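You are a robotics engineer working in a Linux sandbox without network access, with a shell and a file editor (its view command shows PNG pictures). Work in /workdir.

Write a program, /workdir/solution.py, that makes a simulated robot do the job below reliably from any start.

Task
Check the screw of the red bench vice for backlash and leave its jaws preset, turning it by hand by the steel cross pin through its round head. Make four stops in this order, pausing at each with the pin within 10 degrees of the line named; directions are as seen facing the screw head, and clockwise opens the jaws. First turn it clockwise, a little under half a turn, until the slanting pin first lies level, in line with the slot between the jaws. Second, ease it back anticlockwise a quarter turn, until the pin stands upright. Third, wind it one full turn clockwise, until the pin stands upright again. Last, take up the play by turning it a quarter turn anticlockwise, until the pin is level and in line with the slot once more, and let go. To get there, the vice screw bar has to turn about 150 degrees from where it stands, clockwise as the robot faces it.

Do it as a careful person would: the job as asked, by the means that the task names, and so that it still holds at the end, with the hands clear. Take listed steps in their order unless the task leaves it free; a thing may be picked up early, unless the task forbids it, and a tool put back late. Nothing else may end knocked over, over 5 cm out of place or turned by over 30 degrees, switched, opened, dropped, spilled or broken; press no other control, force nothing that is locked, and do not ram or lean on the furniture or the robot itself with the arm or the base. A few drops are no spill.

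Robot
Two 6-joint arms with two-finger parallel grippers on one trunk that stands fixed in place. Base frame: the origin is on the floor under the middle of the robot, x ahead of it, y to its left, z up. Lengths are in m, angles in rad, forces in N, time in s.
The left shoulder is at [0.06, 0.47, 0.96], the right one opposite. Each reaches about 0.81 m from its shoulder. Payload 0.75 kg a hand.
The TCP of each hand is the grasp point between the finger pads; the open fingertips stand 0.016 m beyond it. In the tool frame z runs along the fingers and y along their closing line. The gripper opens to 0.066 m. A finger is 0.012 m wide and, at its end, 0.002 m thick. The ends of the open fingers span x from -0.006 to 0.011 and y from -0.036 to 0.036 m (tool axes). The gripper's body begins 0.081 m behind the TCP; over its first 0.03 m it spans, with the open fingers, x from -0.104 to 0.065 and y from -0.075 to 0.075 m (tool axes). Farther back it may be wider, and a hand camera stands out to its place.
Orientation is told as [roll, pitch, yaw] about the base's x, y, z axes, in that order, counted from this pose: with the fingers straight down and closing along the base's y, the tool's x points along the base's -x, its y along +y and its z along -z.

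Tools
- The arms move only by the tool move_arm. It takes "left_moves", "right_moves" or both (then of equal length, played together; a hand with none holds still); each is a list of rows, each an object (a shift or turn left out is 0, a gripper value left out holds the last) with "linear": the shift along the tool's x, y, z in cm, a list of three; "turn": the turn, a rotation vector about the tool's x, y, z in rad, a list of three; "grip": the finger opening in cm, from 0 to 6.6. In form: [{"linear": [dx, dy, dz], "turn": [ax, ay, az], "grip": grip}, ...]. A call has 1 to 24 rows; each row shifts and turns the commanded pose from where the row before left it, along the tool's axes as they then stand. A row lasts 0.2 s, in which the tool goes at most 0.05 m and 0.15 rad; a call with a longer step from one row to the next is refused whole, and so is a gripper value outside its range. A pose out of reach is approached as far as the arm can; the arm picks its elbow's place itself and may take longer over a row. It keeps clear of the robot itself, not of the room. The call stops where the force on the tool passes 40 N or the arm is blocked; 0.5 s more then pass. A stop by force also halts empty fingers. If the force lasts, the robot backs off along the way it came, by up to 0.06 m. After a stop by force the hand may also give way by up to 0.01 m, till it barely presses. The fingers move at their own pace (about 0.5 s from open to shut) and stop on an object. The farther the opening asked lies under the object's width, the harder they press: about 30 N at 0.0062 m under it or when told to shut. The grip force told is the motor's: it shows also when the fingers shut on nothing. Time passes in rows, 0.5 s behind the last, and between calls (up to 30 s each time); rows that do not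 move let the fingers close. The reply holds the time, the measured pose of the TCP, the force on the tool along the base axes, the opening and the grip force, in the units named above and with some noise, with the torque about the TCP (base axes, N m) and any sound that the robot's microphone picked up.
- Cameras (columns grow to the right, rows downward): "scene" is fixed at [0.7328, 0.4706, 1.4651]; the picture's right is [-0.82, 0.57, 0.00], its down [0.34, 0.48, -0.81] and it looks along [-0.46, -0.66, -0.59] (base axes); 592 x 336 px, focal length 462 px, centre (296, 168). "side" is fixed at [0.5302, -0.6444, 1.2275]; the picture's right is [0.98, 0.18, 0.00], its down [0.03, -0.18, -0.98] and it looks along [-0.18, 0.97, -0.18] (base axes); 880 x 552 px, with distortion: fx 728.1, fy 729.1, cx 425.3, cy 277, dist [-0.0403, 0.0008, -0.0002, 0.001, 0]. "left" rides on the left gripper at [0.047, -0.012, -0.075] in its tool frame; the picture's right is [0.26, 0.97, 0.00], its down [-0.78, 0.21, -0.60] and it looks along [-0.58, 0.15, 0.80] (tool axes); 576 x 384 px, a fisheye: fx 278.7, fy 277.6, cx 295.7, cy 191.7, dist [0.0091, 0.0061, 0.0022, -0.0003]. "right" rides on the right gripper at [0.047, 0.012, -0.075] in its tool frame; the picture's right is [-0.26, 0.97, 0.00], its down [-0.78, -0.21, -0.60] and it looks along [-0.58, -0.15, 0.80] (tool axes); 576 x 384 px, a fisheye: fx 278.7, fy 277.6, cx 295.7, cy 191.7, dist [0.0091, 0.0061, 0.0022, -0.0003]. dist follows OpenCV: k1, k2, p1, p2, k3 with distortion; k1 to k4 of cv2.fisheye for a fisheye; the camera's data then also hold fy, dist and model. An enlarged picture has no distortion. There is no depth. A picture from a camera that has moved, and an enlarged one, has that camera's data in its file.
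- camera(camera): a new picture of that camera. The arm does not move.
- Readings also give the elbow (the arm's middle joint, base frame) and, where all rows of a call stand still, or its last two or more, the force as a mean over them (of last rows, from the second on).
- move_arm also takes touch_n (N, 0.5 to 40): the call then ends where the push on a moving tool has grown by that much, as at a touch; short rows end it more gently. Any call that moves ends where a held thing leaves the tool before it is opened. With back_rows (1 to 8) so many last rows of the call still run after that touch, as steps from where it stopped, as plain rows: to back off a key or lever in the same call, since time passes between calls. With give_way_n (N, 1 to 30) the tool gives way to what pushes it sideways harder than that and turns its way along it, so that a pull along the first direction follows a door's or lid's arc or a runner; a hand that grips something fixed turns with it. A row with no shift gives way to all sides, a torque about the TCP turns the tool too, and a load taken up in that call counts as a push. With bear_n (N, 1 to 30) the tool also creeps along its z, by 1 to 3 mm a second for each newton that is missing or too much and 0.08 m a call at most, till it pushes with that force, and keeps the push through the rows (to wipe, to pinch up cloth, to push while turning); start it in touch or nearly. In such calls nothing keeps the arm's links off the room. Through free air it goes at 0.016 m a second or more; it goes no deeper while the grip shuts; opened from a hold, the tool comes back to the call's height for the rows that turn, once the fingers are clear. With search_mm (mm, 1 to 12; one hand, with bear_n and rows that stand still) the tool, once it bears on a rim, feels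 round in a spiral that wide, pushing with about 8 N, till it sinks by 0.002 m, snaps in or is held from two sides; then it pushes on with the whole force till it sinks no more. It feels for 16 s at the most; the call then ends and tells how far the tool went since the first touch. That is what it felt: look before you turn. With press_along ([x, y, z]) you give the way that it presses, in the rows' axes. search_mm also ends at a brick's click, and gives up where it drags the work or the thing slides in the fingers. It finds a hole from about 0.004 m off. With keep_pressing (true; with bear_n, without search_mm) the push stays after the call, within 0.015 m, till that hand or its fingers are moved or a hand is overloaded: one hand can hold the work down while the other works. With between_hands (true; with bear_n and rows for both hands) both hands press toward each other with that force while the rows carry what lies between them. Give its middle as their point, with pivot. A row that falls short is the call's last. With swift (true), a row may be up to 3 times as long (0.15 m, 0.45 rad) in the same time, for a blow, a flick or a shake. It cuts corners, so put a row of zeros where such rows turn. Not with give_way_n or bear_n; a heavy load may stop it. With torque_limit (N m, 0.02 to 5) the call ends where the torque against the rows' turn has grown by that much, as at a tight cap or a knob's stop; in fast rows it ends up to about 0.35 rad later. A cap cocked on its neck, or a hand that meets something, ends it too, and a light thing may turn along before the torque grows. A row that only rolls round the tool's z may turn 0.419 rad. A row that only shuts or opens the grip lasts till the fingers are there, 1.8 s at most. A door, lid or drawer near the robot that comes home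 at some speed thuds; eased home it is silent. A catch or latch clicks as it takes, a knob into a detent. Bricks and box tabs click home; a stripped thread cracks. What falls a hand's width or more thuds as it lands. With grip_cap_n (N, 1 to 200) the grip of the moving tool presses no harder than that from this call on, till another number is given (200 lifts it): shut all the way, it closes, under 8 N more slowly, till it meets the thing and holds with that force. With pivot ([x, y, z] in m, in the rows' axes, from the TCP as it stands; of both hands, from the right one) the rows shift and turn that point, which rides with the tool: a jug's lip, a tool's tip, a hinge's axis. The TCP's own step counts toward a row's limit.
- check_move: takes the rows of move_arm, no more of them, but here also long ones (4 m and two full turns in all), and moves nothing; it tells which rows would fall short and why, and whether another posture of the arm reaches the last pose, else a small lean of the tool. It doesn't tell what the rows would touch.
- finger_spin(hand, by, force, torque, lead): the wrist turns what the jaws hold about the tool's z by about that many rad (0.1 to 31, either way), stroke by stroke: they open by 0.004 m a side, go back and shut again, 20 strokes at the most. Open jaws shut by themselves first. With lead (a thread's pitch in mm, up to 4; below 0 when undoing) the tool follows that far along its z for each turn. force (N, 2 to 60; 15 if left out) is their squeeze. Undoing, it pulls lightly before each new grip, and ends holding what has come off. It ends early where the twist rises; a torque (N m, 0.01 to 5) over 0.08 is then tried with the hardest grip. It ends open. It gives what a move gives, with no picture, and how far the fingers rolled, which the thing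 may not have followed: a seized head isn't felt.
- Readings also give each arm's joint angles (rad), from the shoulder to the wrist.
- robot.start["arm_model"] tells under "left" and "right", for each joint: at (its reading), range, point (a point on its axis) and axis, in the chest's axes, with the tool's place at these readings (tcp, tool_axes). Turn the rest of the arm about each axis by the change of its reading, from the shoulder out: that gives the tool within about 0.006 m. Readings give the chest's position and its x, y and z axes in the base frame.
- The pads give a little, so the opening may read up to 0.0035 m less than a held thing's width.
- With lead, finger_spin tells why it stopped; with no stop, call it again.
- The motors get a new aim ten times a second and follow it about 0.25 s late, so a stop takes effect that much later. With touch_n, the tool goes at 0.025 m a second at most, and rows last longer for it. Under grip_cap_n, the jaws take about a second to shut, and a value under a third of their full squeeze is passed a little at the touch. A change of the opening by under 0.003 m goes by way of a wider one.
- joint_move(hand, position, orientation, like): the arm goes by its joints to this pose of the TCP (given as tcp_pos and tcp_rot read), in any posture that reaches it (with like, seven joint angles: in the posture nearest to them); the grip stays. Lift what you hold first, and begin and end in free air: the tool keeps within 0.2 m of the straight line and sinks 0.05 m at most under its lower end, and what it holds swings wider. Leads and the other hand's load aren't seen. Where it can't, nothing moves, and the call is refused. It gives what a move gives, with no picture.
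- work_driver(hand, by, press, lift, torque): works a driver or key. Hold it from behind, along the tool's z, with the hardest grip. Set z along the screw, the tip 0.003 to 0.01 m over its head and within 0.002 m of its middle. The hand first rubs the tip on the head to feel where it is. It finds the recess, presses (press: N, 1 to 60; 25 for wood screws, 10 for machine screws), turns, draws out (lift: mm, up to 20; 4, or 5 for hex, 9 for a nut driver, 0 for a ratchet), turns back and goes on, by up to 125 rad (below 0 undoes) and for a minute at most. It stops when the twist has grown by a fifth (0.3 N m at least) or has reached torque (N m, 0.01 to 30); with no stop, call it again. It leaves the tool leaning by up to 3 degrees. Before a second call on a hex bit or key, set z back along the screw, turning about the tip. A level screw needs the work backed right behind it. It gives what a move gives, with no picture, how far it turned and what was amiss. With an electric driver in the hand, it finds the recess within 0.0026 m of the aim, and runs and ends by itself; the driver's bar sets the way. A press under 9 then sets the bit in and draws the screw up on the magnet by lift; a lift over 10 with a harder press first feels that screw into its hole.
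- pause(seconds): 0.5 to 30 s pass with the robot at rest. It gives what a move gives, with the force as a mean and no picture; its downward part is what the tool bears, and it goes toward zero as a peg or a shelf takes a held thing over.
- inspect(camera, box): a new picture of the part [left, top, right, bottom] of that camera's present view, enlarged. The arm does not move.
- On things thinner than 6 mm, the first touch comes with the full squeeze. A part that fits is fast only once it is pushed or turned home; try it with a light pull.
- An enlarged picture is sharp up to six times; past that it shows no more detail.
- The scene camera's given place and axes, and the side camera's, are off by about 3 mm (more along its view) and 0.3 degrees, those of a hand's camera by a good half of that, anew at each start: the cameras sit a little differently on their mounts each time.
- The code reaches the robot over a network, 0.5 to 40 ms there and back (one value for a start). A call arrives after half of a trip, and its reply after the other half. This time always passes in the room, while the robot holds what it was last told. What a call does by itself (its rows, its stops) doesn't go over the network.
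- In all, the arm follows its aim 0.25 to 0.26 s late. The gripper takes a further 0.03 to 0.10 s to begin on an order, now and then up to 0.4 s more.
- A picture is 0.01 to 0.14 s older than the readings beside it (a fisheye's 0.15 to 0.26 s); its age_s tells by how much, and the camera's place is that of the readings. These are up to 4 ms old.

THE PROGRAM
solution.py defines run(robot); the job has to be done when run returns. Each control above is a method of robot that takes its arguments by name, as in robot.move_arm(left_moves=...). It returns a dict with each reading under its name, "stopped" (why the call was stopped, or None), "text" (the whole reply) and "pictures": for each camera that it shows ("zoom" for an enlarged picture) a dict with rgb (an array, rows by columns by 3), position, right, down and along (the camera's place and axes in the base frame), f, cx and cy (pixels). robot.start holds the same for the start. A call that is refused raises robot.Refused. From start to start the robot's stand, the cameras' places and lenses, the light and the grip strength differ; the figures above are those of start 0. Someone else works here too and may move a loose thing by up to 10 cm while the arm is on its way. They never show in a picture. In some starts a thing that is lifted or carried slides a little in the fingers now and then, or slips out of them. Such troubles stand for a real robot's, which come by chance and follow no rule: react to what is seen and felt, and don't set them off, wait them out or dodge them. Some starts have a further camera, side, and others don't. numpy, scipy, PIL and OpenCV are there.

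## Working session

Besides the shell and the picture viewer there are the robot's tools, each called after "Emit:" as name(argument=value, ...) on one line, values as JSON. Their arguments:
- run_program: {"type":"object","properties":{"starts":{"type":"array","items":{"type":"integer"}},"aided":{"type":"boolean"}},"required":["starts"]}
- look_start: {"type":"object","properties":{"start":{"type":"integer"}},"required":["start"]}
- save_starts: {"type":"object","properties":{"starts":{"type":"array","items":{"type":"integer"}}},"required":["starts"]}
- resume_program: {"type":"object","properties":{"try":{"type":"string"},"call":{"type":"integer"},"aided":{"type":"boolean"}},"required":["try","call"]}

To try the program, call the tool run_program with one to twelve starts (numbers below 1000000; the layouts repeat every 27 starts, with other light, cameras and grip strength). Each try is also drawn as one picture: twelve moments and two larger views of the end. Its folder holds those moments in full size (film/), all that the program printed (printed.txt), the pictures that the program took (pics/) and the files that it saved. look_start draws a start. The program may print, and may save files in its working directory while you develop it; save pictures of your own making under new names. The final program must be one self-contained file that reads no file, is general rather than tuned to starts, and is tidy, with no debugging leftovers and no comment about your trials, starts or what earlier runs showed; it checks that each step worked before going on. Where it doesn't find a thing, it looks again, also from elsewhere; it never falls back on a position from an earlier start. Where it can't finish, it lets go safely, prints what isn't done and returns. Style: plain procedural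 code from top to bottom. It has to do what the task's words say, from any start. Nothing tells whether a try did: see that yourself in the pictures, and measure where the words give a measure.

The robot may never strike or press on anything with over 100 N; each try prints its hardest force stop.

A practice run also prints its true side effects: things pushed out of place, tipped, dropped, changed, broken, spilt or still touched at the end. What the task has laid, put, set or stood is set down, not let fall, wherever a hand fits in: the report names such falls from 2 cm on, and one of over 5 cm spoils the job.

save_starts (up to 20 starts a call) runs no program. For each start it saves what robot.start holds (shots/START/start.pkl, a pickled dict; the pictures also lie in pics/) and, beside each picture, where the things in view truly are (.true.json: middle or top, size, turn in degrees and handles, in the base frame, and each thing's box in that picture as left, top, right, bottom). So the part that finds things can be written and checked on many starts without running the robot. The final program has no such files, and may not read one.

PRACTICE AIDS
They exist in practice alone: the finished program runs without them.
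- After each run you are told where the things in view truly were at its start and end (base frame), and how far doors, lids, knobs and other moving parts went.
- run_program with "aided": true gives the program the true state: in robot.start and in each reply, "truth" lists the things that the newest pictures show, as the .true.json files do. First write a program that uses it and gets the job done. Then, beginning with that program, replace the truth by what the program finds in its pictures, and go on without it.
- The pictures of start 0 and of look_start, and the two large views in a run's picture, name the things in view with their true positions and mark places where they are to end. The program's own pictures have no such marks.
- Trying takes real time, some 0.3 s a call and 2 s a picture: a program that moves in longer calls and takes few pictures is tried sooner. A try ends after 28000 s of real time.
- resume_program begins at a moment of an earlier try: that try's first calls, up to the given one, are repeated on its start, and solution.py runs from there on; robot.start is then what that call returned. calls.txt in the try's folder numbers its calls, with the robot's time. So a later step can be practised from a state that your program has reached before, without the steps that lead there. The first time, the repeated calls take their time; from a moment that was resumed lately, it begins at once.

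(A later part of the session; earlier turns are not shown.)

Emit:
run_program(starts=[2,3,4,6,8,9,10,12,17,23], aided=true)

```text
start 2: the program ran to its end; ended at 73 s after 63 calls; force stops 0; side effects: none; picture: runs/007_start2/film.png
truly, at the start (base frame, m): vice screw bar middle [0.578, -0.07, 0.946], turned to 1470.0 degrees (shut 0.0, open 200.0); vice jaw middle [0.653, -0.07, 0.97], slid to 0.0245 (shut 0.0, open 0.08)
truly, at the end (base frame, m): vice screw bar middle [0.573, -0.07, 0.946], turned to 1808.3 degrees (shut 0.0, open 200.0); vice jaw middle [0.647, -0.07, 0.97], slid to 0.0301 (shut 0.0, open 0.08); gauge power button middle [0.743, -0.315, 0.964], slid to -0.0 (shut 0.0, open 0.002); length gauge middle [0.768, -0.433, 0.95], turned -90.0 degrees
truly, parts that move: vice screw bar turns from 0 (shut) to 200 (open) degrees: 1470 at the start, 1468.4 to 1893.5 on the way, 1808.3 at the end; vice jaw slides from 0 (shut) to 80 (open) mm: 24.5 at the start, 24.5 to 31.6 on the way, 30.1 at the end; gauge power button slides from 0 (shut) to 2 (open) mm: -0 at the start, -0 to -0 on the way, -0 at the end; left bench drawer slides from 0 (shut) to 415 (open) mm: 0 at the start, 0 to 0 on the way, 0 at the end
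rr [-1.8 -2.2 -2.9] [-0.3  0.1  0. ] q [ 57.  42.   0.  87. -96.  60. 114.] F [3.1, 1.0, -8.4] T [0.03, 0.18, 0.38] gap 0.0659 0.0 
reach t 41.8 err [-0.7 -1.  -0.6] [-0.2  0.  -0.1] q [ 57.  42.   0.  87. -95.  60. 113.] F [0.9, 0.7, -8.0] T [0.04, 0.02, 0.22] gap 0.0659 0.0 
   truth 1696.7 [[0.573, -0.07, 0.946]]
swing t 48.0 err [-0.2 -1.   5.1] [ 1.3 -0.3 -0.4] q [  57.   42.    0.   86. -119.   73.  -56.] F [3.3, 7.4, -7.6] T [0.11, -0.18, -0.35] gap 0.0659 0.1 
reach t 48.8 err [-0.3  1.4  6.1] [ 0.4 -0.5  0. ] q [  57.   42.    0.   86. -120.   73.  -57.] F [6.4, 10.7, -4.4] T [0.11, -0.22, -0.31] gap 0.0659 0.2 
reach t 49.5 err [-0.5  1.1  3.4] [ 0.  -0.1  0.2] q [  57.   42.    0.   87. -120.   72.  -57.] F [5.3, 9.1, -3.6] T [0.06, -0.34, -0.18] gap 0.0659 0.0 
   truth 1696.7 [[0.573, -0.07, 0.946]]
   seen [ 6.3  0.7 -4.2] [ 0. -1.  9.] 0.24
reach t 51.7 err [-1.5 -2.7  9. ] [ 0.8 -0.5  0. ] q [  54.   43.    0.   83. -122.   71.  -58.] F [-10.2, -12.7, 4.8] T [0.16, -0.19, -0.36] gap 0.0659 0.0 
reach t 52.7 err [ 0.4 -0.2  0.9] [-0.1 -0.  -0. ] q [  54.   44.    0.   82. -121.   70.  -59.] F [-11.5, -12.4, 3.1] T [0.03, -0.36, -0.18] gap 0.0659 0.1 
reach t 53.6 err [-0.2 -0.1 -0.8] [ 0.1  0.4 -0.1] q [  52.   46.    0.   78. -122.   68.  -60.] F [-11.2, -12.0, 5.0] T [0.16, -0.16, -0.32] gap 0.0659 0.1 
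   truth 1696.7 [[0.573, -0.07, 0.946]]
close t 55.9 err [ 0.2 -0.1  0.5] [-0.1 -0.2 -0.1] q [  52.   47.    0.   77. -122.   68.  -60.] F [-13.4, -14.4, 3.5] T [-0.03, -0.35, -0.16] gap 0.0097 33.1 
   truth 1691.5 [[0.573, -0.07, 0.946]]
crank t 63.1 err [  0.   -5.1 -13.9] [ 0.1  1.7 -1.2] q [ 52.  47.   0.  78. -97.  54. 129.] F [-12.8, -8.6, 1.6] T [0.2, 0.11, -0.43] gap 0.0099 33.1 
   truth 1893.5 [[0.569, -0.07, 0.946]]
crank t 67.1 err [ -0.  -10.  -12.9] [ 1.6  1.  -2.4] q [ 52.  47.   0.  78. -98.  72.  43.] F [-17.6, -15.5, 1.0] T [0.6, 0.37, -0.06] gap 0.0105 33.2 
   truth 1808.4 [[0.571, -0.07, 0.946]]
open t 69.3 err [1.3 9.3 4.6] [-2.1 -0.2  2.3] q [  52.   47.    0.   78. -100.   71.   41.] F [-3.2, -5.3, 1.1] T [0.1, 0.26, 0.08] gap 0.0655 0.0 
   truth 1808.3 [[0.571, -0.07, 0.946]]
reach t 71.2 err [  1.6   2.3 -15.2] [-1.4  1.   0.5] q [  53.   47.    0.   80. -100.   72.   42.] F [12.9, 14.5, -9.3] T [-0.02, 0.17, 0.42] gap 0.0655 0.0 
reach t 72.1 err [0.4 1.  1.8] [ 0.3 -0.2  0. ] q [ 57.  42.   0.  86. -98.  76.  45.] F [11.0, 14.0, -8.0] T [0.01, 0.17, 0.39] gap 0.0655 0.1 
   truth 1808.3 [[0.571, -0.07, 0.946]]

start 3: the program ran to its end; ended at 100 s after 91 calls; force stops 11, the hardest at 71 N; side effects: none; picture: runs/007_start3/film.png
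truly, at the start (base frame, m): vice screw bar middle [0.578, 0.03, 0.946], turned to 1470.0 degrees (shut 0.0, open 200.0); vice jaw middle [0.653, 0.03, 0.97], slid to 0.0245 (shut 0.0, open 0.08)
truly, at the end (base frame, m): vice screw bar middle [0.577, 0.03, 0.946], turned to 1549.8 degrees (shut 0.0, open 200.0); vice jaw middle [0.652, 0.03, 0.97], slid to 0.0258 (shut 0.0, open 0.08); gauge power button middle [0.743, -0.215, 0.964], slid to -0.0 (shut 0.0, open 0.002)
truly, parts that move: vice screw bar turns from 0 (shut) to 200 (open) degrees: 1470 at the start, 1418 to 1549.8 on the way, 1549.8 at the end; vice jaw slides from 0 (shut) to 80 (open) mm: 24.5 at the start, 23.6 to 25.8 on the way, 25.8 at the end; gauge power button slides from 0 (shut) to 2 (open) mm: -0 at the start, -0 to -0 on the way, -0 at the end; left bench drawer slides from 0 (shut) to 415 (open) mm: 0 at the start, 0 to 0 on the way, 0 at the end
] q [ 58.  51.   0.  65. -93.  58.  89.] F [10.9, -15.3, -3.8] T [-0.15, 0.24, -0.28] gap 0.0021 0.1 stopped in row 2 (left hand): the force on the tool passed its limit at 61 N (the readings are from after the stop); the commanded pose is now the measured one
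reach t 79.2 err [-18.4  -1.4  -6.7] [0.6 1.5 0.3] q [ 57.  51.   0.  64. -93.  57.  87.] F [1.4, -1.2, -0.1] T [-0.08, 0.05, -0.1] gap 0.0021 0.0 stopped in row 2 (left hand): the force on the tool passed its limit at 40 N (the readings are from after the stop); the commanded pose is now the measured one
reach t 80.2 err [-17.2  -4.8  -9.1] [0.2 1.8 0. ] q [ 57.  52.   0.  63. -92.  56.  87.] F [3.4, -6.2, -0.2] T [-0.04, -0.05, -0.01] gap 0.0021 0.1 stopped in row 1 (left hand): the force on the tool passed its limit at 40 N (the readings are from after the stop); the commanded pose is now the measured one
reach t 81.3 err [-15.9  -5.2 -10.3] [0.3 2.  0.1] q [ 57.  52.   0.  63. -92.  56.  86.] F [4.1, -6.5, -0.2] T [0.01, -0.04, 0.01] gap 0.0021 0.7 stopped in row 2 (left hand): the force on the tool passed its limit at 40 N (the readings are from after the stop); the commanded pose is now the measured one
   truth 1499.4 [[0.576, 0.03, 0.946]]
close t 83.6 err [ 0.   0.3 -0.1] [0.3 0.1 0.1] q [ 57.  52.   0.  63. -92.  56.  86.] F [-5.1, 6.9, -0.4] T [0.01, -0.11, -0.03] gap 0.0 22.0 
   truth 1499.3 [[0.576, 0.03, 0.946]]
crank t 89.2 err [-13.5  -4.  -15.4] [-0.1  2.5  0.6] q [  57.   52.    0.   63. -120.   63.  -58.] F [-6.3, 6.8, -1.3] T [-0.19, -0.08, 0.43] gap 0.0 21.9 
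   truth 1549.7 [[0.575, 0.03, 0.946]]
crank t 93.3 err [-15.6  -5.5 -12.8] [1.  2.1 0.1] q [  57.   52.    0.   63. -102.   68.   22.] F [-0.3, -0.6, -1.6] T [0.02, -0.07, 0.13] gap 0.0 22.1 
   truth 1549.8 [[0.575, 0.03, 0.946]]
open t 95.5 err [ 0.1  0.4 -0.4] [-0.3  0.1  0.1] q [  57.   52.    0.   63. -101.   68.   22.] F [-6.0, 6.5, -1.4] T [0.06, -0.28, 0.26] gap 0.0659 0.0 
   truth 1549.8 [[0.575, 0.03, 0.946]]
reach t 97.2 err [  0.7  -2.3 -14.1] [ 0.8  0.9 -0.5] q [  57.   52.    0.   65. -104.   68.   25.] F [15.3, -22.4, -7.7] T [-0.04, 0.31, -0.25] gap 0.0659 0.1 
reach t 98.2 err [2.7 1.1 2.8] [ 0.3 -0.4  0. ] q [  59.   47.    0.   73. -104.   72.   28.] F [13.3, -20.0, -7.0] T [-0.04, 0.28, -0.34] gap 0.0659 0.1 
reach t 98.9 err [-0.8 -0.1  2.2] [-0.1 -0.3  0. ] q [  60.   46.    0.   73. -104.   73.   28.] F [11.3, -16.6, -7.0] T [0.11, 0.13, -0.44] gap 0.0659 0.1 
   truth 1549.8 [[0.575, 0.03, 0.946]]

start 4: the program ran to its end; ended at 71 s after 61 calls; force stops 0; side effects: none; picture: runs/007_start4/film.png
truly, at the start (base frame, m): vice screw bar middle [0.578, -0.02, 0.946], turned to 1470.0 degrees (shut 0.0, open 200.0); vice jaw middle [0.653, -0.02, 0.97], slid to 0.0245 (shut 0.0, open 0.08)
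truly, at the end (base frame, m): vice screw bar middle [0.573, -0.02, 0.946], turned to 1802.2 degrees (shut 0.0, open 200.0); vice jaw middle [0.648, -0.02, 0.97], slid to 0.03 (shut 0.0, open 0.08); gauge power button middle [0.743, -0.265, 0.964], slid to -0.0 (shut 0.0, open 0.002); length gauge middle [0.768, -0.383, 0.95], turned -90.0 degrees
truly, parts that move: vice screw bar turns from 0 (shut) to 200 (open) degrees: 1470 at the start, 1466.8 to 1892.3 on the way, 1802.2 at the end; vice jaw slides from 0 (shut) to 80 (open) mm: 24.5 at the start, 24.4 to 31.5 on the way, 30 at the end; gauge power button slides from 0 (shut) to 2 (open) mm: -0 at the start, -0 to -0 on the way, -0 at the end; left bench drawer slides from 0 (shut) to 415 (open) mm: 0 at the start, 0 to 0 on the way, 0 at the end
.9, -6.3] T [0.07, -0.25, -0.25] gap 0.0658 0.0 
reach t 44.3 err [-2.2  1.4  1.6] [-0.3 -0.1  0.2] q [  60.   48.    0.   74. -118.   67.  -65.] F [-3.2, -4.3, -5.4] T [0.05, -0.23, -0.18] gap 0.0658 0.1 
   truth 1691.5 [[0.573, -0.02, 0.946]]
   seen [4.2 1.8 0.1] [0. 1. 3.] 0.33
reach t 46.4 err [-1.9 -0.3 18. ] [ 1.5 -0.5  0.4] q [  58.   50.    0.   68. -119.   65.  -66.] F [-11.3, -16.0, 4.2] T [0.23, -0.07, -0.26] gap 0.0658 0.0 
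reach t 47.2 err [ 0.   1.9 -1.1] [-0.  0. -0.] q [  58.   52.    0.   67. -119.   65.  -67.] F [-10.4, -17.0, 4.7] T [-0.01, 0.26, 0.24] gap 0.0658 0.1 
reach t 48.1 err [ 1.9 -1.8  0.4] [ 0.1 -0.1 -0.3] q [  55.   55.    0.   62. -120.   63.  -68.] F [-13.2, -17.7, 4.3] T [0.18, -0.09, -0.3] gap 0.0658 0.2 
reach t 48.9 err [ 2.4 -1.1 -0.4] [ 0.  -0.1 -0.2] q [  55.   55.    0.   61. -120.   62.  -68.] F [-5.9, -7.2, 4.0] T [0.12, -0.09, -0.3] gap 0.0658 0.2 
reach t 49.6 err [ 2.3 -0.3 -1. ] [-0.   0.1  0. ] q [  55.   55.    0.   61. -120.   62.  -68.] F [6.3, 6.9, 1.1] T [0.02, 0.07, 0.05] gap 0.0658 0.0 
reach t 50.3 err [-0.5  1.  -5.1] [-0.6  0.3  0.2] q [  55.   55.    0.   62. -120.   62.  -68.] F [8.1, 9.3, -0.7] T [-0.1, 0.21, 0.3] gap 0.0658 0.1 
   truth 1691.5 [[0.573, -0.02, 0.946]]
close t 52.5 err [ 0.3 -2.   1.2] [-0.6 -0.4 -0.6] q [  55.   55.    0.   62. -120.   63.  -69.] F [1.6, 1.7, 0.1] T [-0.05, -0.14, -0.26] gap 0.0099 32.9 
   truth 1687.0 [[0.573, -0.02, 0.946]]
crank t 59.7 err [ 0.3 -3.8  5.2] [-0.2 -0.8 -1.1] q [ 56.  54.   0.  63. -93.  53. 118.] F [-1.3, 0.7, 5.4] T [0.12, -0.07, -0.39] gap 0.0099 32.6 
   truth 1892.3 [[0.569, -0.02, 0.946]]
crank t 63.8 err [-0.6 -0.3  1.7] [ 0.5 -0.2  0.4] q [ 55.  54.   0.  63. -98.  69.  32.] F [-2.0, -8.3, 3.5] T [0.35, 0.41, 0.34] gap 0.0098 32.8 
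   truth 1802.2 [[0.571, -0.02, 0.946]]
open t 66.0 err [-1.1  0.2  0.2] [-0.2 -0.1 -0.1] q [ 56.  54.   0.  63. -98.  69.  32.] F [-0.2, -1.9, 2.1] T [0.0, 0.0, 0.27] gap 0.0661 0.1 
   truth 1802.2 [[0.571, -0.02, 0.946]]
reach t 67.8 err [  0.5   0.6 -12.4] [-1.2  0.5  0.3] q [ 57.  54.   0.  66. -98.  70.  33.] F [10.6, 13.5, -4.7] T [-0.01, 0.1, 0.33] gap 0.0661 0.2 
reach t 68.8 err [-0.5  1.2 -6.6] [-0.7  0.4 -0.2] q [ 60.  50.   0.  72. -97.  74.  36.] F [11.4, 18.0, -7.6] T [-0.04, 0.08, 0.38] gap 0.0661 0.0 
reach t 69.5 err [-1.9 -0.9 -0.4] [ 0.   0.1 -0.2] q [ 60.  49.   0.  73. -97.  74.  37.] F [10.4, 18.3, -7.5] T [-0.03, -0.03, -0.35] gap 0.0661 0.1 
   truth 1802.2 [[0.571, -0.02, 0.946]]

start 6: the program ran to its end; ended at 92 s after 82 calls; force stops 0; side effects: none; picture: runs/007_start6/film.png
truly, at the start (base frame, m): vice screw bar middle [0.578, 0.03, 0.946], turned to 1470.0 degrees (shut 0.0, open 200.0); vice jaw middle [0.653, 0.03, 0.97], slid to 0.0245 (shut 0.0, open 0.08)
truly, at the end (base frame, m): vice screw bar middle [0.573, 0.03, 0.946], turned to 1803.8 degrees (shut 0.0, open 200.0); vice jaw middle [0.648, 0.03, 0.97], slid to 0.0301 (shut 0.0, open 0.08); gauge power button middle [0.743, -0.215, 0.964], slid to -0.0 (shut 0.0, open 0.002)
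truly, parts that move: vice screw bar turns from 0 (shut) to 200 (open) degrees: 1470 at the start, 1468.5 to 1891.9 on the way, 1803.8 at the end; vice jaw slides from 0 (shut) to 80 (open) mm: 24.5 at the start, 24.5 to 31.5 on the way, 30.1 at the end; gauge power button slides from 0 (shut) to 2 (open) mm: -0 at the start, -0 to -0 on the way, -0 at the end; left bench drawer slides from 0 (shut) to 415 (open) mm: 0 at the start, 0 to 0 on the way, 0 at the end
-0.8 -0.   0.1] q [ 59.  46.   0.  78. -91.  59. 101.] F [2.4, -4.3, -1.4] T [0.04, -0.02, 0.31] gap 0.0661 0.1 
reach t 66.3 err [-0.5 -1.4  5. ] [-0.4 -0.3 -0.2] q [ 59.  46.   0.  78. -91.  59. 101.] F [-4.4, 5.1, 0.6] T [-0.01, -0.07, 0.25] gap 0.0661 0.1 
reach t 67.1 err [-0.4 -1.5  5. ] [-0.4 -0.3 -0.2] q [ 59.  46.   0.  78. -91.  59. 101.] F [-5.2, 6.7, 2.6] T [0.12, -0.27, 0.2] gap 0.0661 0.0 
reach t 67.8 err [ 0.  -1.4  2.9] [-0.4 -0.4 -0.3] q [ 59.  47.   0.  78. -92.  59. 101.] F [-4.2, 6.1, 4.8] T [-0.06, 0.15, 0.05] gap 0.0661 0.1 
   truth 1729.9 [[0.572, 0.03, 0.946]]
   seen [-0.   3.   2.9] [0. 1. 1.] 0.49
reach t 70.0 err [-1.6 -0.3 -1.5] [ 0.5  0.4 -0.3] q [ 57.  51.   0.  71. -90.  60.  97.] F [-11.0, 17.6, 5.1] T [-0.09, 0.06, -0.37] gap 0.0661 0.1 
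reach t 70.9 err [-0.1  0.1 -0.9] [0.4 0.2 0.1] q [ 57.  51.   0.  70. -90.  61.  97.] F [-12.6, 18.7, 4.6] T [-0.03, 0.1, -0.42] gap 0.0661 0.0 
reach t 71.9 err [0.7 3.1 0.3] [-0.5 -0.1  0.4] q [ 54.  54.   0.  66. -90.  59.  96.] F [-14.9, 18.6, 4.9] T [0.12, -0.25, 0.21] gap 0.0661 0.2 
reach t 72.6 err [ 1.9  1.5 -0.9] [-0.2 -0.2  0.3] q [ 54.  54.   0.  65. -90.  59.  95.] F [-13.3, 18.8, 5.1] T [0.08, -0.17, 0.24] gap 0.0661 0.1 
reach t 73.4 err [ 1.  -0.1 -1.1] [ 0.2 -0.  -0. ] q [ 54.  54.   0.  65. -90.  59.  94.] F [-4.4, 5.5, 1.6] T [0.1, -0.2, 0.17] gap 0.0661 0.0 
   truth 1729.9 [[0.572, 0.03, 0.946]]
close t 75.7 err [ 0.  -0.2 -0.1] [ 0.   0.1 -0.1] q [ 54.  54.   0.  65. -90.  58.  94.] F [-8.5, 14.4, 3.1] T [-0.18, -0.13, -0.34] gap 0.0096 32.7 
   truth 1729.8 [[0.572, 0.03, 0.946]]
crank t 81.4 err [2.4 0.  5.3] [ 0.6 -0.9  0.7] q [  55.   54.    0.   65. -116.   69.  -54.] F [-4.1, 1.7, 2.7] T [0.08, -0.31, 0.49] gap 0.0096 33.5 
   truth 1891.9 [[0.569, 0.03, 0.946]]
crank t 85.4 err [3.7 2.9 5.1] [ 0.4 -0.3  0.8] q [ 54.  54.   0.  65. -97.  72.  28.] F [-1.7, 5.3, 4.2] T [0.1, -0.32, 0.29] gap 0.0096 33.2 
   truth 1803.9 [[0.571, 0.03, 0.946]]
open t 87.6 err [-2.3 -4.9 -1.4] [-0.5  0.2 -0.7] q [ 55.  54.   0.  65. -97.  71.  29.] F [2.3, -4.2, 3.2] T [0.02, -0.07, 0.36] gap 0.0658 0.1 
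   truth 1803.8 [[0.571, 0.03, 0.946]]
reach t 89.4 err [  0.6  -0.  -19.4] [ 1.1  1.2 -0.4] q [ 56.  54.   0.  69. -97.  72.  31.] F [12.9, -17.7, -7.7] T [-0.1, 0.27, -0.22] gap 0.0658 0.1 
reach t 90.5 err [ 0.3 -1.3 -2.6] [ 1.  -0.1 -0.3] q [ 59.  49.   0.  75. -96.  76.  33.] F [12.4, -18.4, -9.1] T [0.03, 0.14, -0.41] gap 0.0658 0.1 
   truth 1803.8 [[0.571, 0.03, 0.946]]

start 8: the program ran to its end; ended at 69 s after 59 calls; force stops 0; side effects: none; picture: runs/007_start8/film.png
truly, at the start (base frame, m): vice screw bar middle [0.578, -0.07, 0.946], turned to 1470.0 degrees (shut 0.0, open 200.0); vice jaw middle [0.653, -0.07, 0.97], slid to 0.0245 (shut 0.0, open 0.08)
truly, at the end (base frame, m): vice screw bar middle [0.573, -0.07, 0.946], turned to 1802.0 degrees (shut 0.0, open 200.0); vice jaw middle [0.648, -0.07, 0.97], slid to 0.03 (shut 0.0, open 0.08); gauge power button middle [0.743, -0.315, 0.964], slid to -0.0 (shut 0.0, open 0.002); length gauge middle [0.768, -0.433, 0.95], turned -90.0 degrees
truly, parts that move: vice screw bar turns from 0 (shut) to 200 (open) degrees: 1470 at the start, 1470 to 1888.8 on the way, 1802 at the end; vice jaw slides from 0 (shut) to 80 (open) mm: 24.5 at the start, 24.5 to 31.5 on the way, 30 at the end; gauge power button slides from 0 (shut) to 2 (open) mm: -0 at the start, -0 to -0 on the way, -0 at the end; left bench drawer slides from 0 (shut) to 415 (open) mm: 0 at the start, 0 to 0 on the way, 0 at the end
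 [-1.6  0.6  1.1] q [  53.   47.    0.   80. -100.   56.  104.] F [13.4, 16.2, -9.2] T [0.11, 0.4, 0.27] gap 0.0658 0.0 
reach t 38.2 err [0.  1.5 1.9] [-0.1 -0.5  0.4] q [  57.   42.    0.   87. -100.   60.  108.] F [11.9, 15.0, -8.6] T [0.03, 0.2, 0.45] gap 0.0658 0.1 
   truth 1690.5 [[0.573, -0.07, 0.946]]
swing t 44.3 err [-2.  -2.5  2.8] [ 0.8 -0.1 -0.4] q [  57.   41.    0.   88. -124.   71.  -61.] F [3.4, 5.6, -6.8] T [0.18, -0.2, -0.34] gap 0.0658 0.1 
reach t 45.0 err [-2.  -0.5  3.2] [ 0.1 -0.2 -0.1] q [  57.   41.    0.   88. -125.   71.  -61.] F [-3.2, -4.4, -4.4] T [0.19, -0.17, -0.35] gap 0.0658 0.1 
   truth 1690.5 [[0.573, -0.07, 0.946]]
   seen [-0.3 -0.2 -0.1] [ 0. -3. -1.] 0.4
reach t 47.2 err [-1.3 -0.6 15.1] [ 1.3 -0.5  0. ] q [  54.   42.    0.   84. -126.   68.  -61.] F [-11.9, -13.6, 4.5] T [0.13, -0.18, -0.32] gap 0.0658 0.0 
reach t 47.9 err [ 1.   1.  -0.6] [-0.2 -0.   0.2] q [  54.   44.    0.   84. -127.   68.  -61.] F [-7.2, -9.4, 5.5] T [0.0, 0.25, 0.05] gap 0.0658 0.0 
reach t 48.8 err [-0.7 -0.6  0.1] [-0.  -0.1  0.1] q [  52.   46.    0.   79. -128.   65.  -62.] F [-13.3, -14.7, 5.6] T [0.16, -0.22, -0.31] gap 0.0658 0.1 
   truth 1690.5 [[0.573, -0.07, 0.946]]
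close t 51.0 err [-0.5  1.8 -0.6] [0.3 0.1 0.4] q [  52.   46.    0.   79. -128.   65.  -61.] F [-12.1, -13.9, 3.6] T [0.24, -0.28, -0.17] gap 0.0097 33.3 
   truth 1691.3 [[0.573, -0.07, 0.946]]
crank t 58.0 err [ 0.3  0.3 -6.8] [-1.5  0.3  0.3] q [  52.   47.    0.   79. -102.   52.  124.] F [-1.0, 0.8, -1.0] T [-0.17, -0.25, -0.38] gap 0.0096 33.2 
   truth 1888.8 [[0.57, -0.07, 0.946]]
crank t 62.0 err [-0.4 -1.  -6.5] [ 1.1  0.1 -0.4] q [  52.   47.    0.   79. -105.   70.   39.] F [-3.3, 0.4, 0.0] T [0.41, 0.34, 0.15] gap 0.0097 33.0 
   truth 1802.1 [[0.571, -0.07, 0.946]]
open t 64.5 err [-0.3 -0.1  0.6] [ 0.1 -0.1 -0. ] q [  52.   47.    0.   79. -105.   70.   39.] F [-2.8, -4.4, 1.2] T [0.06, 0.13, 0.18] gap 0.0659 0.0 
   truth 1802.0 [[0.571, -0.07, 0.946]]
reach t 66.2 err [  3.7  -0.2 -15.6] [-2.2  1.1  0.5] q [  53.   46.    0.   82. -106.   70.   38.] F [13.6, 15.1, -8.7] T [0.12, 0.3, 0.3] gap 0.0659 0.0 
reach t 67.3 err [-0.1  1.2  4. ] [-0.9 -0.2  0.2] q [  57.   41.    0.   88. -104.   75.   41.] F [11.4, 14.5, -8.1] T [0.01, 0.23, 0.4] gap 0.0659 0.0 
reach t 68.1 err [-0.6  0.4  3.1] [ 0.2 -0.3  0. ] q [  57.   41.    0.   89. -104.   75.   42.] F [9.7, 13.8, -7.1] T [-0.1, -0.12, 0.01] gap 0.0659 0.1 
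   truth 1802.0 [[0.571, -0.07, 0.946]]

start 9: the program ran to its end; ended at 89 s after 78 calls; force stops 0; side effects: none; picture: runs/007_start9/film.png
truly, at the start (base frame, m): vice screw bar middle [0.578, 0.03, 0.946], turned to 1470.0 degrees (shut 0.0, open 200.0); vice jaw middle [0.653, 0.03, 0.97], slid to 0.0245 (shut 0.0, open 0.08)
truly, at the end (base frame, m): vice screw bar middle [0.573, 0.03, 0.946], turned to 1800.9 degrees (shut 0.0, open 200.0); vice jaw middle [0.648, 0.03, 0.97], slid to 0.03 (shut 0.0, open 0.08); gauge power button middle [0.743, -0.215, 0.964], slid to -0.0 (shut 0.0, open 0.002)
truly, parts that move: vice screw bar turns from 0 (shut) to 200 (open) degrees: 1470 at the start, 1470 to 1887.7 on the way, 1800.9 at the end; vice jaw slides from 0 (shut) to 80 (open) mm: 24.5 at the start, 24.5 to 31.5 on the way, 30 at the end; gauge power button slides from 0 (shut) to 2 (open) mm: -0 at the start, -0 to -0 on the way, -0 at the end; left bench drawer slides from 0 (shut) to 415 (open) mm: 0 at the start, 0 to 0 on the way, 0 at the end
r [-0.1 -0.3  0.3] [ 0.1 -0.1 -0. ] q [  55.   54.    0.   65. -122.   62.  -68.] F [-4.6, 7.2, 2.8] T [0.05, 0.28, -0.17] gap 0.066 0.1 
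   truth 1729.8 [[0.572, 0.03, 0.946]]
reach t 58.3 err [  5.5   0.5 -25.7] [1.8 1.4 0.2] q [  55.   54.    0.   69. -122.   63.  -67.] F [15.7, -20.9, -9.2] T [0.17, 0.14, -0.35] gap 0.066 0.1 
reach t 59.5 err [-1.2  0.1  0.3] [-0.   0.1 -0.3] q [  59.   47.    0.   77. -121.   68.  -65.] F [13.0, -20.3, -8.6] T [0.16, 0.22, -0.33] gap 0.066 0.1 
   truth 1729.8 [[0.572, 0.03, 0.946]]
swing t 65.7 err [-1.1  1.8  2.7] [ 0.1 -0.2  0.1] q [ 59.  47.   0.  77. -94.  60. 103.] F [4.2, -8.7, -6.2] T [0.05, -0.13, 0.36] gap 0.066 0.0 
reach t 66.5 err [-0.9  0.5  3.8] [-0.1 -0.3 -0. ] q [ 59.  47.   0.  77. -94.  59. 103.] F [-6.8, 8.3, -3.2] T [0.14, -0.29, 0.28] gap 0.066 0.2 
   truth 1729.8 [[0.572, 0.03, 0.946]]
   seen [-1.3  0.3  0.9] [ 0. -1.  1.] 0.49
reach t 68.8 err [-0.1 -1.4 14.7] [-1.7 -0.3 -0.4] q [ 57.  50.   0.  69. -93.  59. 100.] F [-12.5, 19.7, 4.4] T [-0.07, 0.03, -0.26] gap 0.066 0.1 
reach t 69.6 err [ 0.8 -0.2 -0.4] [0.1 0.2 0.2] q [ 57.  52.   0.  68. -93.  60.  99.] F [-12.3, 20.0, 5.3] T [-0.11, 0.18, -0.41] gap 0.066 0.1 
reach t 70.5 err [-0.9  0.4  0.8] [-0.1 -0.4  0.3] q [ 55.  55.   0.  63. -93.  58.  96.] F [-14.7, 20.9, 5.9] T [0.09, -0.16, 0.35] gap 0.066 0.1 
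   truth 1729.8 [[0.572, 0.03, 0.946]]
close t 73.1 err [ 0.3 -0.7  0. ] [ 0.  -0.  -0.3] q [ 55.  55.   0.  63. -93.  58.  96.] F [-8.6, 9.7, 4.7] T [-0.09, 0.16, 0.04] gap 0.0083 33.3 
   truth 1729.6 [[0.572, 0.03, 0.946]]
crank t 78.9 err [ 0.2  0.7 -3. ] [-0.4 -0.1  0.7] q [  55.   55.    0.   63. -118.   69.  -51.] F [-12.9, 14.0, 2.7] T [-0.18, -0.18, 0.39] gap 0.0082 33.6 
   truth 1887.7 [[0.57, 0.03, 0.946]]
crank t 83.1 err [ 1.8 -1.8  1.4] [ 1.2 -0.7 -0.3] q [  55.   55.    0.   63. -101.   71.   30.] F [-1.4, 9.0, 3.4] T [0.14, -0.27, 0.11] gap 0.008 33.0 
   truth 1800.9 [[0.571, 0.03, 0.946]]
open t 85.3 err [-1.   0.5 -2.5] [-0.8  0.5  0.2] q [  55.   55.    0.   63. -100.   71.   30.] F [6.9, -7.6, 1.1] T [0.08, 0.04, -0.27] gap 0.066 0.2 
   truth 1800.9 [[0.571, 0.03, 0.946]]
reach t 87.1 err [  0.2   0.2 -21.1] [ 1.7  1.  -0.1] q [  56.   55.    0.   67. -100.   72.   32.] F [15.6, -21.9, -10.4] T [0.04, 0.17, -0.41] gap 0.066 0.1 
reach t 88.2 err [0.9 1.  1.9] [ 0.2  0.  -0. ] q [ 60.  49.   0.  74. -99.  76.  35.] F [13.6, -20.7, -9.5] T [-0.01, 0.16, -0.42] gap 0.066 0.0 
   truth 1800.9 [[0.571, 0.03, 0.946]]

start 10: the program ran to its end; ended at 70 s after 59 calls; force stops 0; side effects: none; picture: runs/007_start10/film.png
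truly, at the start (base frame, m): vice screw bar middle [0.578, -0.02, 0.946], turned to 1470.0 degrees (shut 0.0, open 200.0); vice jaw middle [0.653, -0.02, 0.97], slid to 0.0245 (shut 0.0, open 0.08)
truly, at the end (base frame, m): vice screw bar middle [0.573, -0.02, 0.946], turned to 1803.1 degrees (shut 0.0, open 200.0); vice jaw middle [0.648, -0.02, 0.97], slid to 0.0301 (shut 0.0, open 0.08); gauge power button middle [0.743, -0.265, 0.964], slid to -0.0 (shut 0.0, open 0.002); length gauge middle [0.768, -0.383, 0.95], turned -90.0 degrees
truly, parts that move: vice screw bar turns from 0 (shut) to 200 (open) degrees: 1470 at the start, 1470 to 1891 on the way, 1803.1 at the end; vice jaw slides from 0 (shut) to 80 (open) mm: 24.5 at the start, 24.5 to 31.5 on the way, 30.1 at the end; gauge power button slides from 0 (shut) to 2 (open) mm: -0 at the start, -0 to -0 on the way, -0 at the end; left bench drawer slides from 0 (shut) to 415 (open) mm: 0 at the start, 0 to 0 on the way, 0 at the end
.4] [-1.9  1.4  0.3] q [ 56.  56.   0.  65. -93.  57.  99.] F [16.0, 20.9, -9.5] T [0.14, 0.31, 0.33] gap 0.0661 0.0 
reach t 39.2 err [-1.   0.7  2.4] [-0.2 -0.3  0.2] q [ 60.  50.   0.  72. -94.  61. 104.] F [11.9, 19.3, -8.0] T [0.04, 0.16, 0.43] gap 0.0661 0.1 
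   truth 1694.5 [[0.573, -0.02, 0.946]]
swing t 45.4 err [-1.5 -0.4  7. ] [ 1.1 -0.6 -0.4] q [  60.   50.    0.   72. -119.   70.  -65.] F [3.6, 8.1, -4.8] T [0.17, -0.11, -0.36] gap 0.0661 0.0 
reach t 46.1 err [-1.   1.1  6.6] [ 0.4 -0.4 -0.1] q [  60.   50.    0.   72. -120.   70.  -65.] F [5.1, 10.0, -2.6] T [0.21, -0.12, -0.36] gap 0.0661 0.0 
reach t 46.9 err [-0.6  0.3  3.6] [ 0.2 -0.2  0.2] q [  60.   50.    0.   72. -120.   70.  -65.] F [4.3, 8.0, -0.3] T [0.09, -0.18, -0.19] gap 0.0661 0.0 
   truth 1694.5 [[0.573, -0.02, 0.946]]
   seen [ 5.  -0.8  1.1] [0. 3. 5.] 0.27
reach t 49.1 err [-1.1 -2.5  3.3] [ 0.1  0.4 -0.2] q [  57.   51.    0.   69. -122.   67.  -65.] F [-14.2, -18.9, 4.5] T [0.18, -0.14, -0.38] gap 0.0661 0.0 
reach t 49.8 err [-0.3  0.9  0.8] [-0.2 -0.1  0.2] q [  57.   52.    0.   68. -122.   66.  -65.] F [-14.2, -18.8, 4.2] T [0.18, -0.15, -0.38] gap 0.0661 0.0 
reach t 50.8 err [-0.2  0.5  0.1] [ 0.1 -0.2  0.3] q [  55.   55.    0.   62. -123.   63.  -66.] F [-15.5, -20.4, 3.9] T [0.18, -0.25, -0.29] gap 0.0661 0.1 
   truth 1694.5 [[0.573, -0.02, 0.946]]
close t 53.0 err [ 1.  -0.9  0.1] [-0.1 -0.  -0.3] q [  55.   55.    0.   61. -123.   63.  -66.] F [-11.7, -17.1, 2.8] T [0.0, -0.41, -0.16] gap 0.0099 31.9 
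   truth 1690.6 [[0.573, -0.02, 0.946]]
crank t 60.2 err [ 8.4 -9.1 -5.6] [-0.3  0.3 -1.4] q [ 54.  55.   0.  62. -96.  52. 120.] F [-3.8, -9.2, 1.8] T [-0.01, -0.07, -0.43] gap 0.0073 32.0 
   truth 1891.0 [[0.569, -0.02, 0.946]]
crank t 64.2 err [ 7.2 -6.6 -3.1] [ 1.5 -0.3 -0.9] q [  54.   55.    0.   61. -100.   69.   35.] F [-5.0, -10.1, 3.0] T [0.49, 0.3, 0.26] gap 0.0073 32.4 
   truth 1803.2 [[0.571, -0.02, 0.946]]
open t 66.4 err [-4.2  5.3  0.8] [-1.3  0.1  0.7] q [  55.   55.    0.   61. -101.   69.   33.] F [-5.3, -9.2, 2.3] T [0.05, 0.01, -0.29] gap 0.0659 0.1 
   truth 1803.1 [[0.571, -0.02, 0.946]]
reach t 68.2 err [  1.3   2.3 -18.4] [-1.3  0.6  0.3] q [  57.   55.    0.   65. -101.   71.   35.] F [14.5, 18.6, -7.5] T [-0.02, 0.22, 0.42] gap 0.0659 0.0 
reach t 69.4 err [ 0.8 -0.1  0.4] [-0.4  0.1  0.3] q [  60.   49.    0.   73. -100.   74.   39.] F [13.6, 18.8, -7.7] T [-0.05, 0.14, 0.44] gap 0.0659 0.1 
   truth 1803.1 [[0.571, -0.02, 0.946]]

start 12: the program ran to its end; ended at 88 s after 80 calls; force stops 0; side effects: none; picture: runs/007_start12/film.png
truly, at the start (base frame, m): vice screw bar middle [0.578, 0.03, 0.946], turned to 1470.0 degrees (shut 0.0, open 200.0); vice jaw middle [0.653, 0.03, 0.97], slid to 0.0245 (shut 0.0, open 0.08)
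truly, at the end (base frame, m): vice screw bar middle [0.573, 0.03, 0.946], turned to 1799.8 degrees (shut 0.0, open 200.0); vice jaw middle [0.648, 0.03, 0.97], slid to 0.03 (shut 0.0, open 0.08)
truly, parts that move: vice screw bar turns from 0 (shut) to 200 (open) degrees: 1470 at the start, 1469.1 to 1888.3 on the way, 1799.8 at the end; vice jaw slides from 0 (shut) to 80 (open) mm: 24.5 at the start, 24.5 to 31.5 on the way, 30 at the end; left bench drawer slides from 0 (shut) to 415 (open) mm: 0 at the start, 0 to 0 on the way, 0 at the end; gauge power button slides from 0 (shut) to 2 (open) mm: -0 at the start, -0 to -0 on the way, -0 at the end
0.7, -15.5, -5.2] T [0.0, 0.26, -0.12] gap 0.066 0.1 
reach t 58.4 err [-0.1 -1.5 -8.2] [ 1.   0.5 -0.2] q [  59.   49.    0.   77. -118.   70.  -66.] F [12.9, -18.9, -9.6] T [0.04, 0.19, -0.36] gap 0.066 0.0 
reach t 59.2 err [-1.4  0.3 -1.2] [0.2 0.1 0.2] q [  59.   48.    0.   77. -118.   71.  -66.] F [11.0, -17.8, -8.7] T [0.1, 0.34, -0.27] gap 0.066 0.0 
   truth 1730.0 [[0.572, 0.03, 0.946]]
swing t 65.3 err [-1.1  1.9  2.4] [ 0.4 -0.4  0.3] q [ 59.  48.   0.  78. -92.  63. 103.] F [3.8, -6.1, -6.6] T [0.05, -0.09, 0.35] gap 0.066 0.0 
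reach t 66.0 err [-1.2 -0.3  1.5] [-0.4 -0.1 -0.1] q [ 59.  48.   0.  78. -92.  62. 104.] F [-4.0, 4.6, -5.9] T [0.13, -0.27, 0.26] gap 0.066 0.1 
   truth 1730.0 [[0.572, 0.03, 0.946]]
   seen [-1.7  1.5  3.5] [0. 3. 1.] 0.31
reach t 68.2 err [-0.2 -0.5 17.2] [-1.7 -0.7  0. ] q [ 56.  49.   0.  73. -92.  61. 102.] F [-12.6, 17.8, 4.3] T [-0.02, -0.08, 0.38] gap 0.066 0.0 
reach t 68.9 err [ 0.9 -1.5  0.2] [ 0.1  0.1 -0.2] q [ 56.  51.   0.  72. -92.  61. 101.] F [-11.9, 18.1, 5.4] T [-0.15, 0.18, -0.09] gap 0.066 0.0 
reach t 69.8 err [ 0.5  0.8 -0.1] [-0.  -0.2  0.2] q [ 54.  53.   0.  67. -92.  59.  99.] F [-13.8, 18.1, 5.6] T [-0.05, -0.05, 0.39] gap 0.066 0.0 
   truth 1730.0 [[0.572, 0.03, 0.946]]
close t 72.0 err [ 0.3 -1.2  0. ] [ 0.3  0.2 -0.1] q [ 54.  53.   0.  67. -92.  59.  98.] F [-12.7, 16.2, 6.4] T [0.02, 0.21, -0.02] gap 0.01 33.3 
   truth 1730.5 [[0.572, 0.03, 0.946]]
crank t 77.5 err [ 2.3 -1.6 12.5] [-1.7 -1.9 -0.1] q [  54.   53.    0.   67. -118.   70.  -48.] F [6.4, -8.4, 5.7] T [-0.39, -0.32, 0.42] gap 0.0101 32.8 
   truth 1888.3 [[0.57, 0.03, 0.946]]
crank t 81.5 err [2.4 2.6 6.3] [-0.2 -0.7  0.8] q [ 54.  53.   0.  67. -99.  73.  32.] F [-3.1, -0.4, 5.6] T [0.2, -0.32, 0.44] gap 0.01 32.7 
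   truth 1799.8 [[0.571, 0.03, 0.946]]
open t 83.6 err [ 0.5 -2.2 -2. ] [-0.   0.4 -0.6] q [ 54.  53.   0.  67. -99.  72.  33.] F [-3.8, 4.3, 4.7] T [-0.02, 0.01, 0.04] gap 0.0658 0.1 
   truth 1799.8 [[0.571, 0.03, 0.946]]
reach t 85.4 err [  1.5  -1.6 -13.1] [ 1.1  0.6 -0.3] q [ 56.  53.   0.  70. -99.  73.  34.] F [10.6, -12.6, -4.0] T [0.02, 0.16, -0.37] gap 0.0658 0.1 
reach t 86.3 err [ 0.   0.5 -9.8] [ 1.   0.5 -0. ] q [ 59.  49.   0.  77. -97.  77.  37.] F [12.3, -18.6, -9.2] T [0.02, 0.2, -0.37] gap 0.0658 0.0 
reach t 87.0 err [-0.4  0.6 -0.5] [-0.1  0.   0.1] q [ 59.  48.   0.  77. -97.  77.  37.] F [12.3, -19.7, -9.8] T [0.05, 0.13, -0.32] gap 0.0658 0.0 
   truth 1799.8 [[0.571, 0.03, 0.946]]

start 17: the program ran to its end; ended at 72 s after 63 calls; force stops 4, the hardest at 71 N; side effects: none; picture: runs/007_start17/film.png
truly, at the start (base frame, m): vice screw bar middle [0.578, -0.07, 0.946], turned to 1470.0 degrees (shut 0.0, open 200.0); vice jaw middle [0.653, -0.07, 0.97], slid to 0.0245 (shut 0.0, open 0.08)
truly, at the end (base frame, m): vice screw bar middle [0.573, -0.07, 0.946], turned to 1818.3 degrees (shut 0.0, open 200.0); vice jaw middle [0.647, -0.07, 0.97], slid to 0.0303 (shut 0.0, open 0.08); gauge power button middle [0.743, -0.315, 0.964], slid to -0.0 (shut 0.0, open 0.002); length gauge middle [0.768, -0.433, 0.95], turned -90.0 degrees; left bench drawer middle [0.846, -0.371, 0.778], slid to 0.0 (shut 0.0, open 0.415); pen middle [0.928, -0.3, 0.905], turned -82.0 degrees
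truly, parts that move: vice screw bar turns from 0 (shut) to 200 (open) degrees: 1470 at the start, 1470 to 1818.3 on the way, 1818.3 at the end; vice jaw slides from 0 (shut) to 80 (open) mm: 24.5 at the start, 24.5 to 30.3 on the way, 30.3 at the end; gauge power button slides from 0 (shut) to 2 (open) mm: -0 at the start, -0 to -0 on the way, -0 at the end; left bench drawer slides from 0 (shut) to 415 (open) mm: 0 at the start, 0 to 0 on the way, 0 at the end; gauge jaw slides from 0 (shut) to 130 (open) mm: 0 at the start, 0 to 0 on the way, 0 at the end
066 0.1 
   truth 1667.8 [[0.573, -0.07, 0.946]]
   seen [-3.2 -1.5  3.1] [ 0.  9. -9.] 0.15
reach t 49.6 err [-1.9  0.1 14.5] [ 0.9 -0.6  0.7] q [  55.   47.    0.   79. -130.   67.  -63.] F [-11.3, -15.4, 4.8] T [0.1, -0.38, -0.19] gap 0.066 0.2 
reach t 50.4 err [ 0.8  1.  -1.2] [-0.2  0.1  0.1] q [  55.   49.    0.   78. -129.   67.  -63.] F [-10.8, -15.4, 5.3] T [-0.17, 0.33, 0.33] gap 0.066 0.1 
reach t 51.3 err [-0.9 -1.9  0.6] [ 0.2 -0.  -0.4] q [  53.   51.    0.   73. -130.   64.  -64.] F [-14.1, -16.2, 5.6] T [0.15, -0.21, -0.33] gap 0.066 0.1 
reach t 52.1 err [0.9 0.7 0.1] [ 0.   0.1 -0. ] q [  53.   52.    0.   72. -130.   63.  -65.] F [-12.6, -14.2, 4.9] T [0.15, -0.2, -0.35] gap 0.066 0.1 
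   truth 1667.8 [[0.573, -0.07, 0.946]]
close t 54.3 err [-3.5  8.8 -1.9] [-2.  -0.2  1.3] q [  53.   52.    0.   72. -131.   62.  -66.] F [-2.7, -4.2, 4.9] T [-0.53, 0.15, 0.59] gap 0.0169 33.1 
   truth 1662.9 [[0.573, -0.07, 0.946]]
crank t 58.2 err [ -0.6 -20.9  88.8] [-133.6   -8.4   -5.4] q [  54.   51.    0.   72. -118.   72.   -5.] F [-7.0, -3.6, 0.6] T [-0.45, 0.61, 0.18] gap 0.0103 32.3 stopped in row 12 (right hand): the arm was blocked (hand on something outside); the commanded pose is now the measured one
   truth 1746.1 [[0.572, -0.07, 0.946]]
crank t 62.3 err [-3.9 63.  41.5] [-122.1   -4.9   -7. ] q [  53.   52.    0.   72. -130.   64.  -78.] F [-5.8, -2.4, 0.0] T [-0.29, 0.52, 0.06] gap 0.0063 32.9 stopped in row 12 (right hand): the force on the tool passed its limit at 67 N (the readings are from after the stop); the commanded pose is now the measured one
   truth 1677.3 [[0.573, -0.07, 0.946]]
open t 64.1 err [ 0.  -3.9  4.4] [ 1.7  0.2 -1. ] q [  53.   51.    0.   72. -129.   65.  -77.] F [-1.8, -2.2, 1.3] T [0.03, 0.31, 0.12] gap 0.0152 0.0 stopped in row 1 (right hand): the force on the tool passed its limit at 55 N (the readings are from after the stop); the commanded pose is now the measured one
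   truth 1678.7 [[0.573, -0.07, 0.946]]
reach t 68.8 err [-0.   3.4 -1.6] [-1.  -1.1  0.1] q [  55.   51.    0.   76. -109.   72.   37.] F [9.4, 15.8, -4.6] T [-0.13, -0.35, -0.27] gap 0.0157 1.6 
reach t 69.7 err [  3.   -3.7 -10.3] [-0.3  1.2 -0.2] q [  57.   47.    0.   84. -106.   73.   40.] F [11.2, 15.1, -9.9] T [0.0, 0.26, 0.42] gap 0.015 0.0 
reach t 70.5 err [-1.1 -1.8 -1.6] [-0.1  0.3 -0.3] q [  58.   46.    0.   84. -106.   74.   40.] F [7.9, 9.1, -8.1] T [0.06, 0.37, 0.31] gap 0.015 0.1 
   truth 1818.3 [[0.571, -0.07, 0.946]]

start 23: the program ran to its end; ended at 72 s after 61 calls; force stops 0; side effects: none; picture: runs/007_start23/film.png
truly, at the start (base frame, m): vice screw bar middle [0.578, -0.02, 0.946], turned to 1470.0 degrees (shut 0.0, open 200.0); vice jaw middle [0.653, -0.02, 0.97], slid to 0.0245 (shut 0.0, open 0.08)
truly, at the end (base frame, m): vice screw bar middle [0.573, -0.02, 0.946], turned to 1802.6 degrees (shut 0.0, open 200.0); vice jaw middle [0.648, -0.02, 0.97], slid to 0.03 (shut 0.0, open 0.08); gauge power button middle [0.743, -0.265, 0.964], slid to -0.0 (shut 0.0, open 0.002); length gauge middle [0.768, -0.383, 0.95], turned -90.0 degrees; left bench drawer middle [0.846, -0.321, 0.778], slid to 0.0 (shut 0.0, open 0.415)
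truly, parts that move: vice screw bar turns from 0 (shut) to 200 (open) degrees: 1470 at the start, 1470 to 1891.6 on the way, 1802.6 at the end; vice jaw slides from 0 (shut) to 80 (open) mm: 24.5 at the start, 24.5 to 31.5 on the way, 30 at the end; gauge power button slides from 0 (shut) to 2 (open) mm: -0 at the start, -0 to -0 on the way, -0 at the end; left bench drawer slides from 0 (shut) to 415 (open) mm: 0 at the start, 0 to 0 on the way, 0 at the end
2, 0.946]]
swing t 45.5 err [-0.9 -1.   4.8] [ 1.  -0.3 -0.2] q [  60.   48.    0.   74. -121.   67.  -67.] F [9.6, 15.3, -7.1] T [0.16, -0.1, -0.33] gap 0.066 0.0 
reach t 46.2 err [-0.9 -0.   4.4] [ 0.1 -0.2  0. ] q [  60.   48.    0.   74. -121.   66.  -67.] F [5.0, 10.5, -5.2] T [0.15, -0.15, -0.38] gap 0.066 0.1 
reach t 47.0 err [-1.   0.5  4.9] [ 0.2 -0.3  0.1] q [  60.   48.    0.   74. -122.   66.  -67.] F [-0.5, 0.8, -2.0] T [0.12, -0.09, -0.28] gap 0.066 0.0 
reach t 47.7 err [-0.4  0.1  4.8] [ 0.1 -0.3  0.1] q [  59.   48.    0.   74. -122.   66.  -67.] F [-1.7, -1.2, 0.3] T [0.07, -0.21, -0.19] gap 0.066 0.0 
reach t 48.4 err [ 0.2 -0.8  3.9] [ 0.1  0.  -0.1] q [  59.   48.    0.   74. -121.   66.  -68.] F [-7.5, -14.1, 3.8] T [-0.05, 0.04, 0.2] gap 0.066 0.1 
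   truth 1689.6 [[0.573, -0.02, 0.946]]
   seen [-0.  -1.1  1. ] [0. 3. 1.] 0.37
reach t 50.6 err [-1.1 -0.3  2.3] [ 0.1 -0.   0.3] q [  58.   53.    0.   66. -122.   66.  -70.] F [-12.0, -17.5, 4.8] T [0.2, -0.12, -0.37] gap 0.066 0.1 
reach t 51.4 err [0.8 0.3 0.9] [ 0.  -0.  -0.2] q [  58.   54.    0.   65. -122.   66.  -70.] F [-12.6, -17.8, 5.1] T [-0.01, -0.1, 0.02] gap 0.066 0.0 
reach t 52.3 err [-0.2 -0.3 -1.3] [ 0.1 -0.   0.2] q [  56.   56.    0.   60. -123.   62.  -71.] F [-14.7, -18.8, 4.5] T [0.18, -0.08, -0.36] gap 0.066 0.0 
   truth 1689.6 [[0.573, -0.02, 0.946]]
close t 54.5 err [ 0.6 -0.2 -0.6] [-0.2  0.2 -0.3] q [  56.   56.    0.   59. -123.   62.  -72.] F [-13.8, -17.3, 4.8] T [-0.02, -0.01, 0.02] gap 0.008 32.8 
   truth 1688.9 [[0.573, -0.02, 0.946]]
crank t 61.7 err [ 2.1 -1.5 -0.1] [ 0.2 -0.5 -0.9] q [ 56.  57.   0.  59. -95.  54. 114.] F [-8.8, -7.3, 6.3] T [0.16, 0.16, -0.44] gap 0.0071 33.2 
   truth 1891.6 [[0.569, -0.02, 0.946]]
crank t 65.7 err [ 1.8 -1.3 -2.2] [ 1.3  0.1 -0.5] q [  56.   57.    0.   59. -101.   70.   29.] F [-7.0, -7.0, 3.7] T [0.35, 0.27, 0.21] gap 0.0071 33.1 
   truth 1802.6 [[0.571, -0.02, 0.946]]
open t 67.9 err [0.3 0.7 0.8] [-1.1  0.1  0.2] q [  56.   57.    0.   59. -101.   70.   28.] F [-10.1, -13.7, 5.5] T [0.05, -0.12, -0.37] gap 0.0658 0.0 
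   truth 1802.6 [[0.571, -0.02, 0.946]]
reach t 69.7 err [  1.4   0.9 -21. ] [-1.4  1.   0.2] q [  57.   57.    0.   63. -101.   72.   30.] F [13.4, 18.4, -7.5] T [0.07, 0.34, 0.28] gap 0.0658 0.1 
reach t 70.9 err [-0.1  0.7 -2.9] [-0.6 -0.2  0.2] q [  60.   51.    0.   71. -101.   76.   34.] F [11.5, 19.4, -9.4] T [-0.01, 0.2, 0.33] gap 0.0658 0.0 
   truth 1802.6 [[0.571, -0.02, 0.946]]
```

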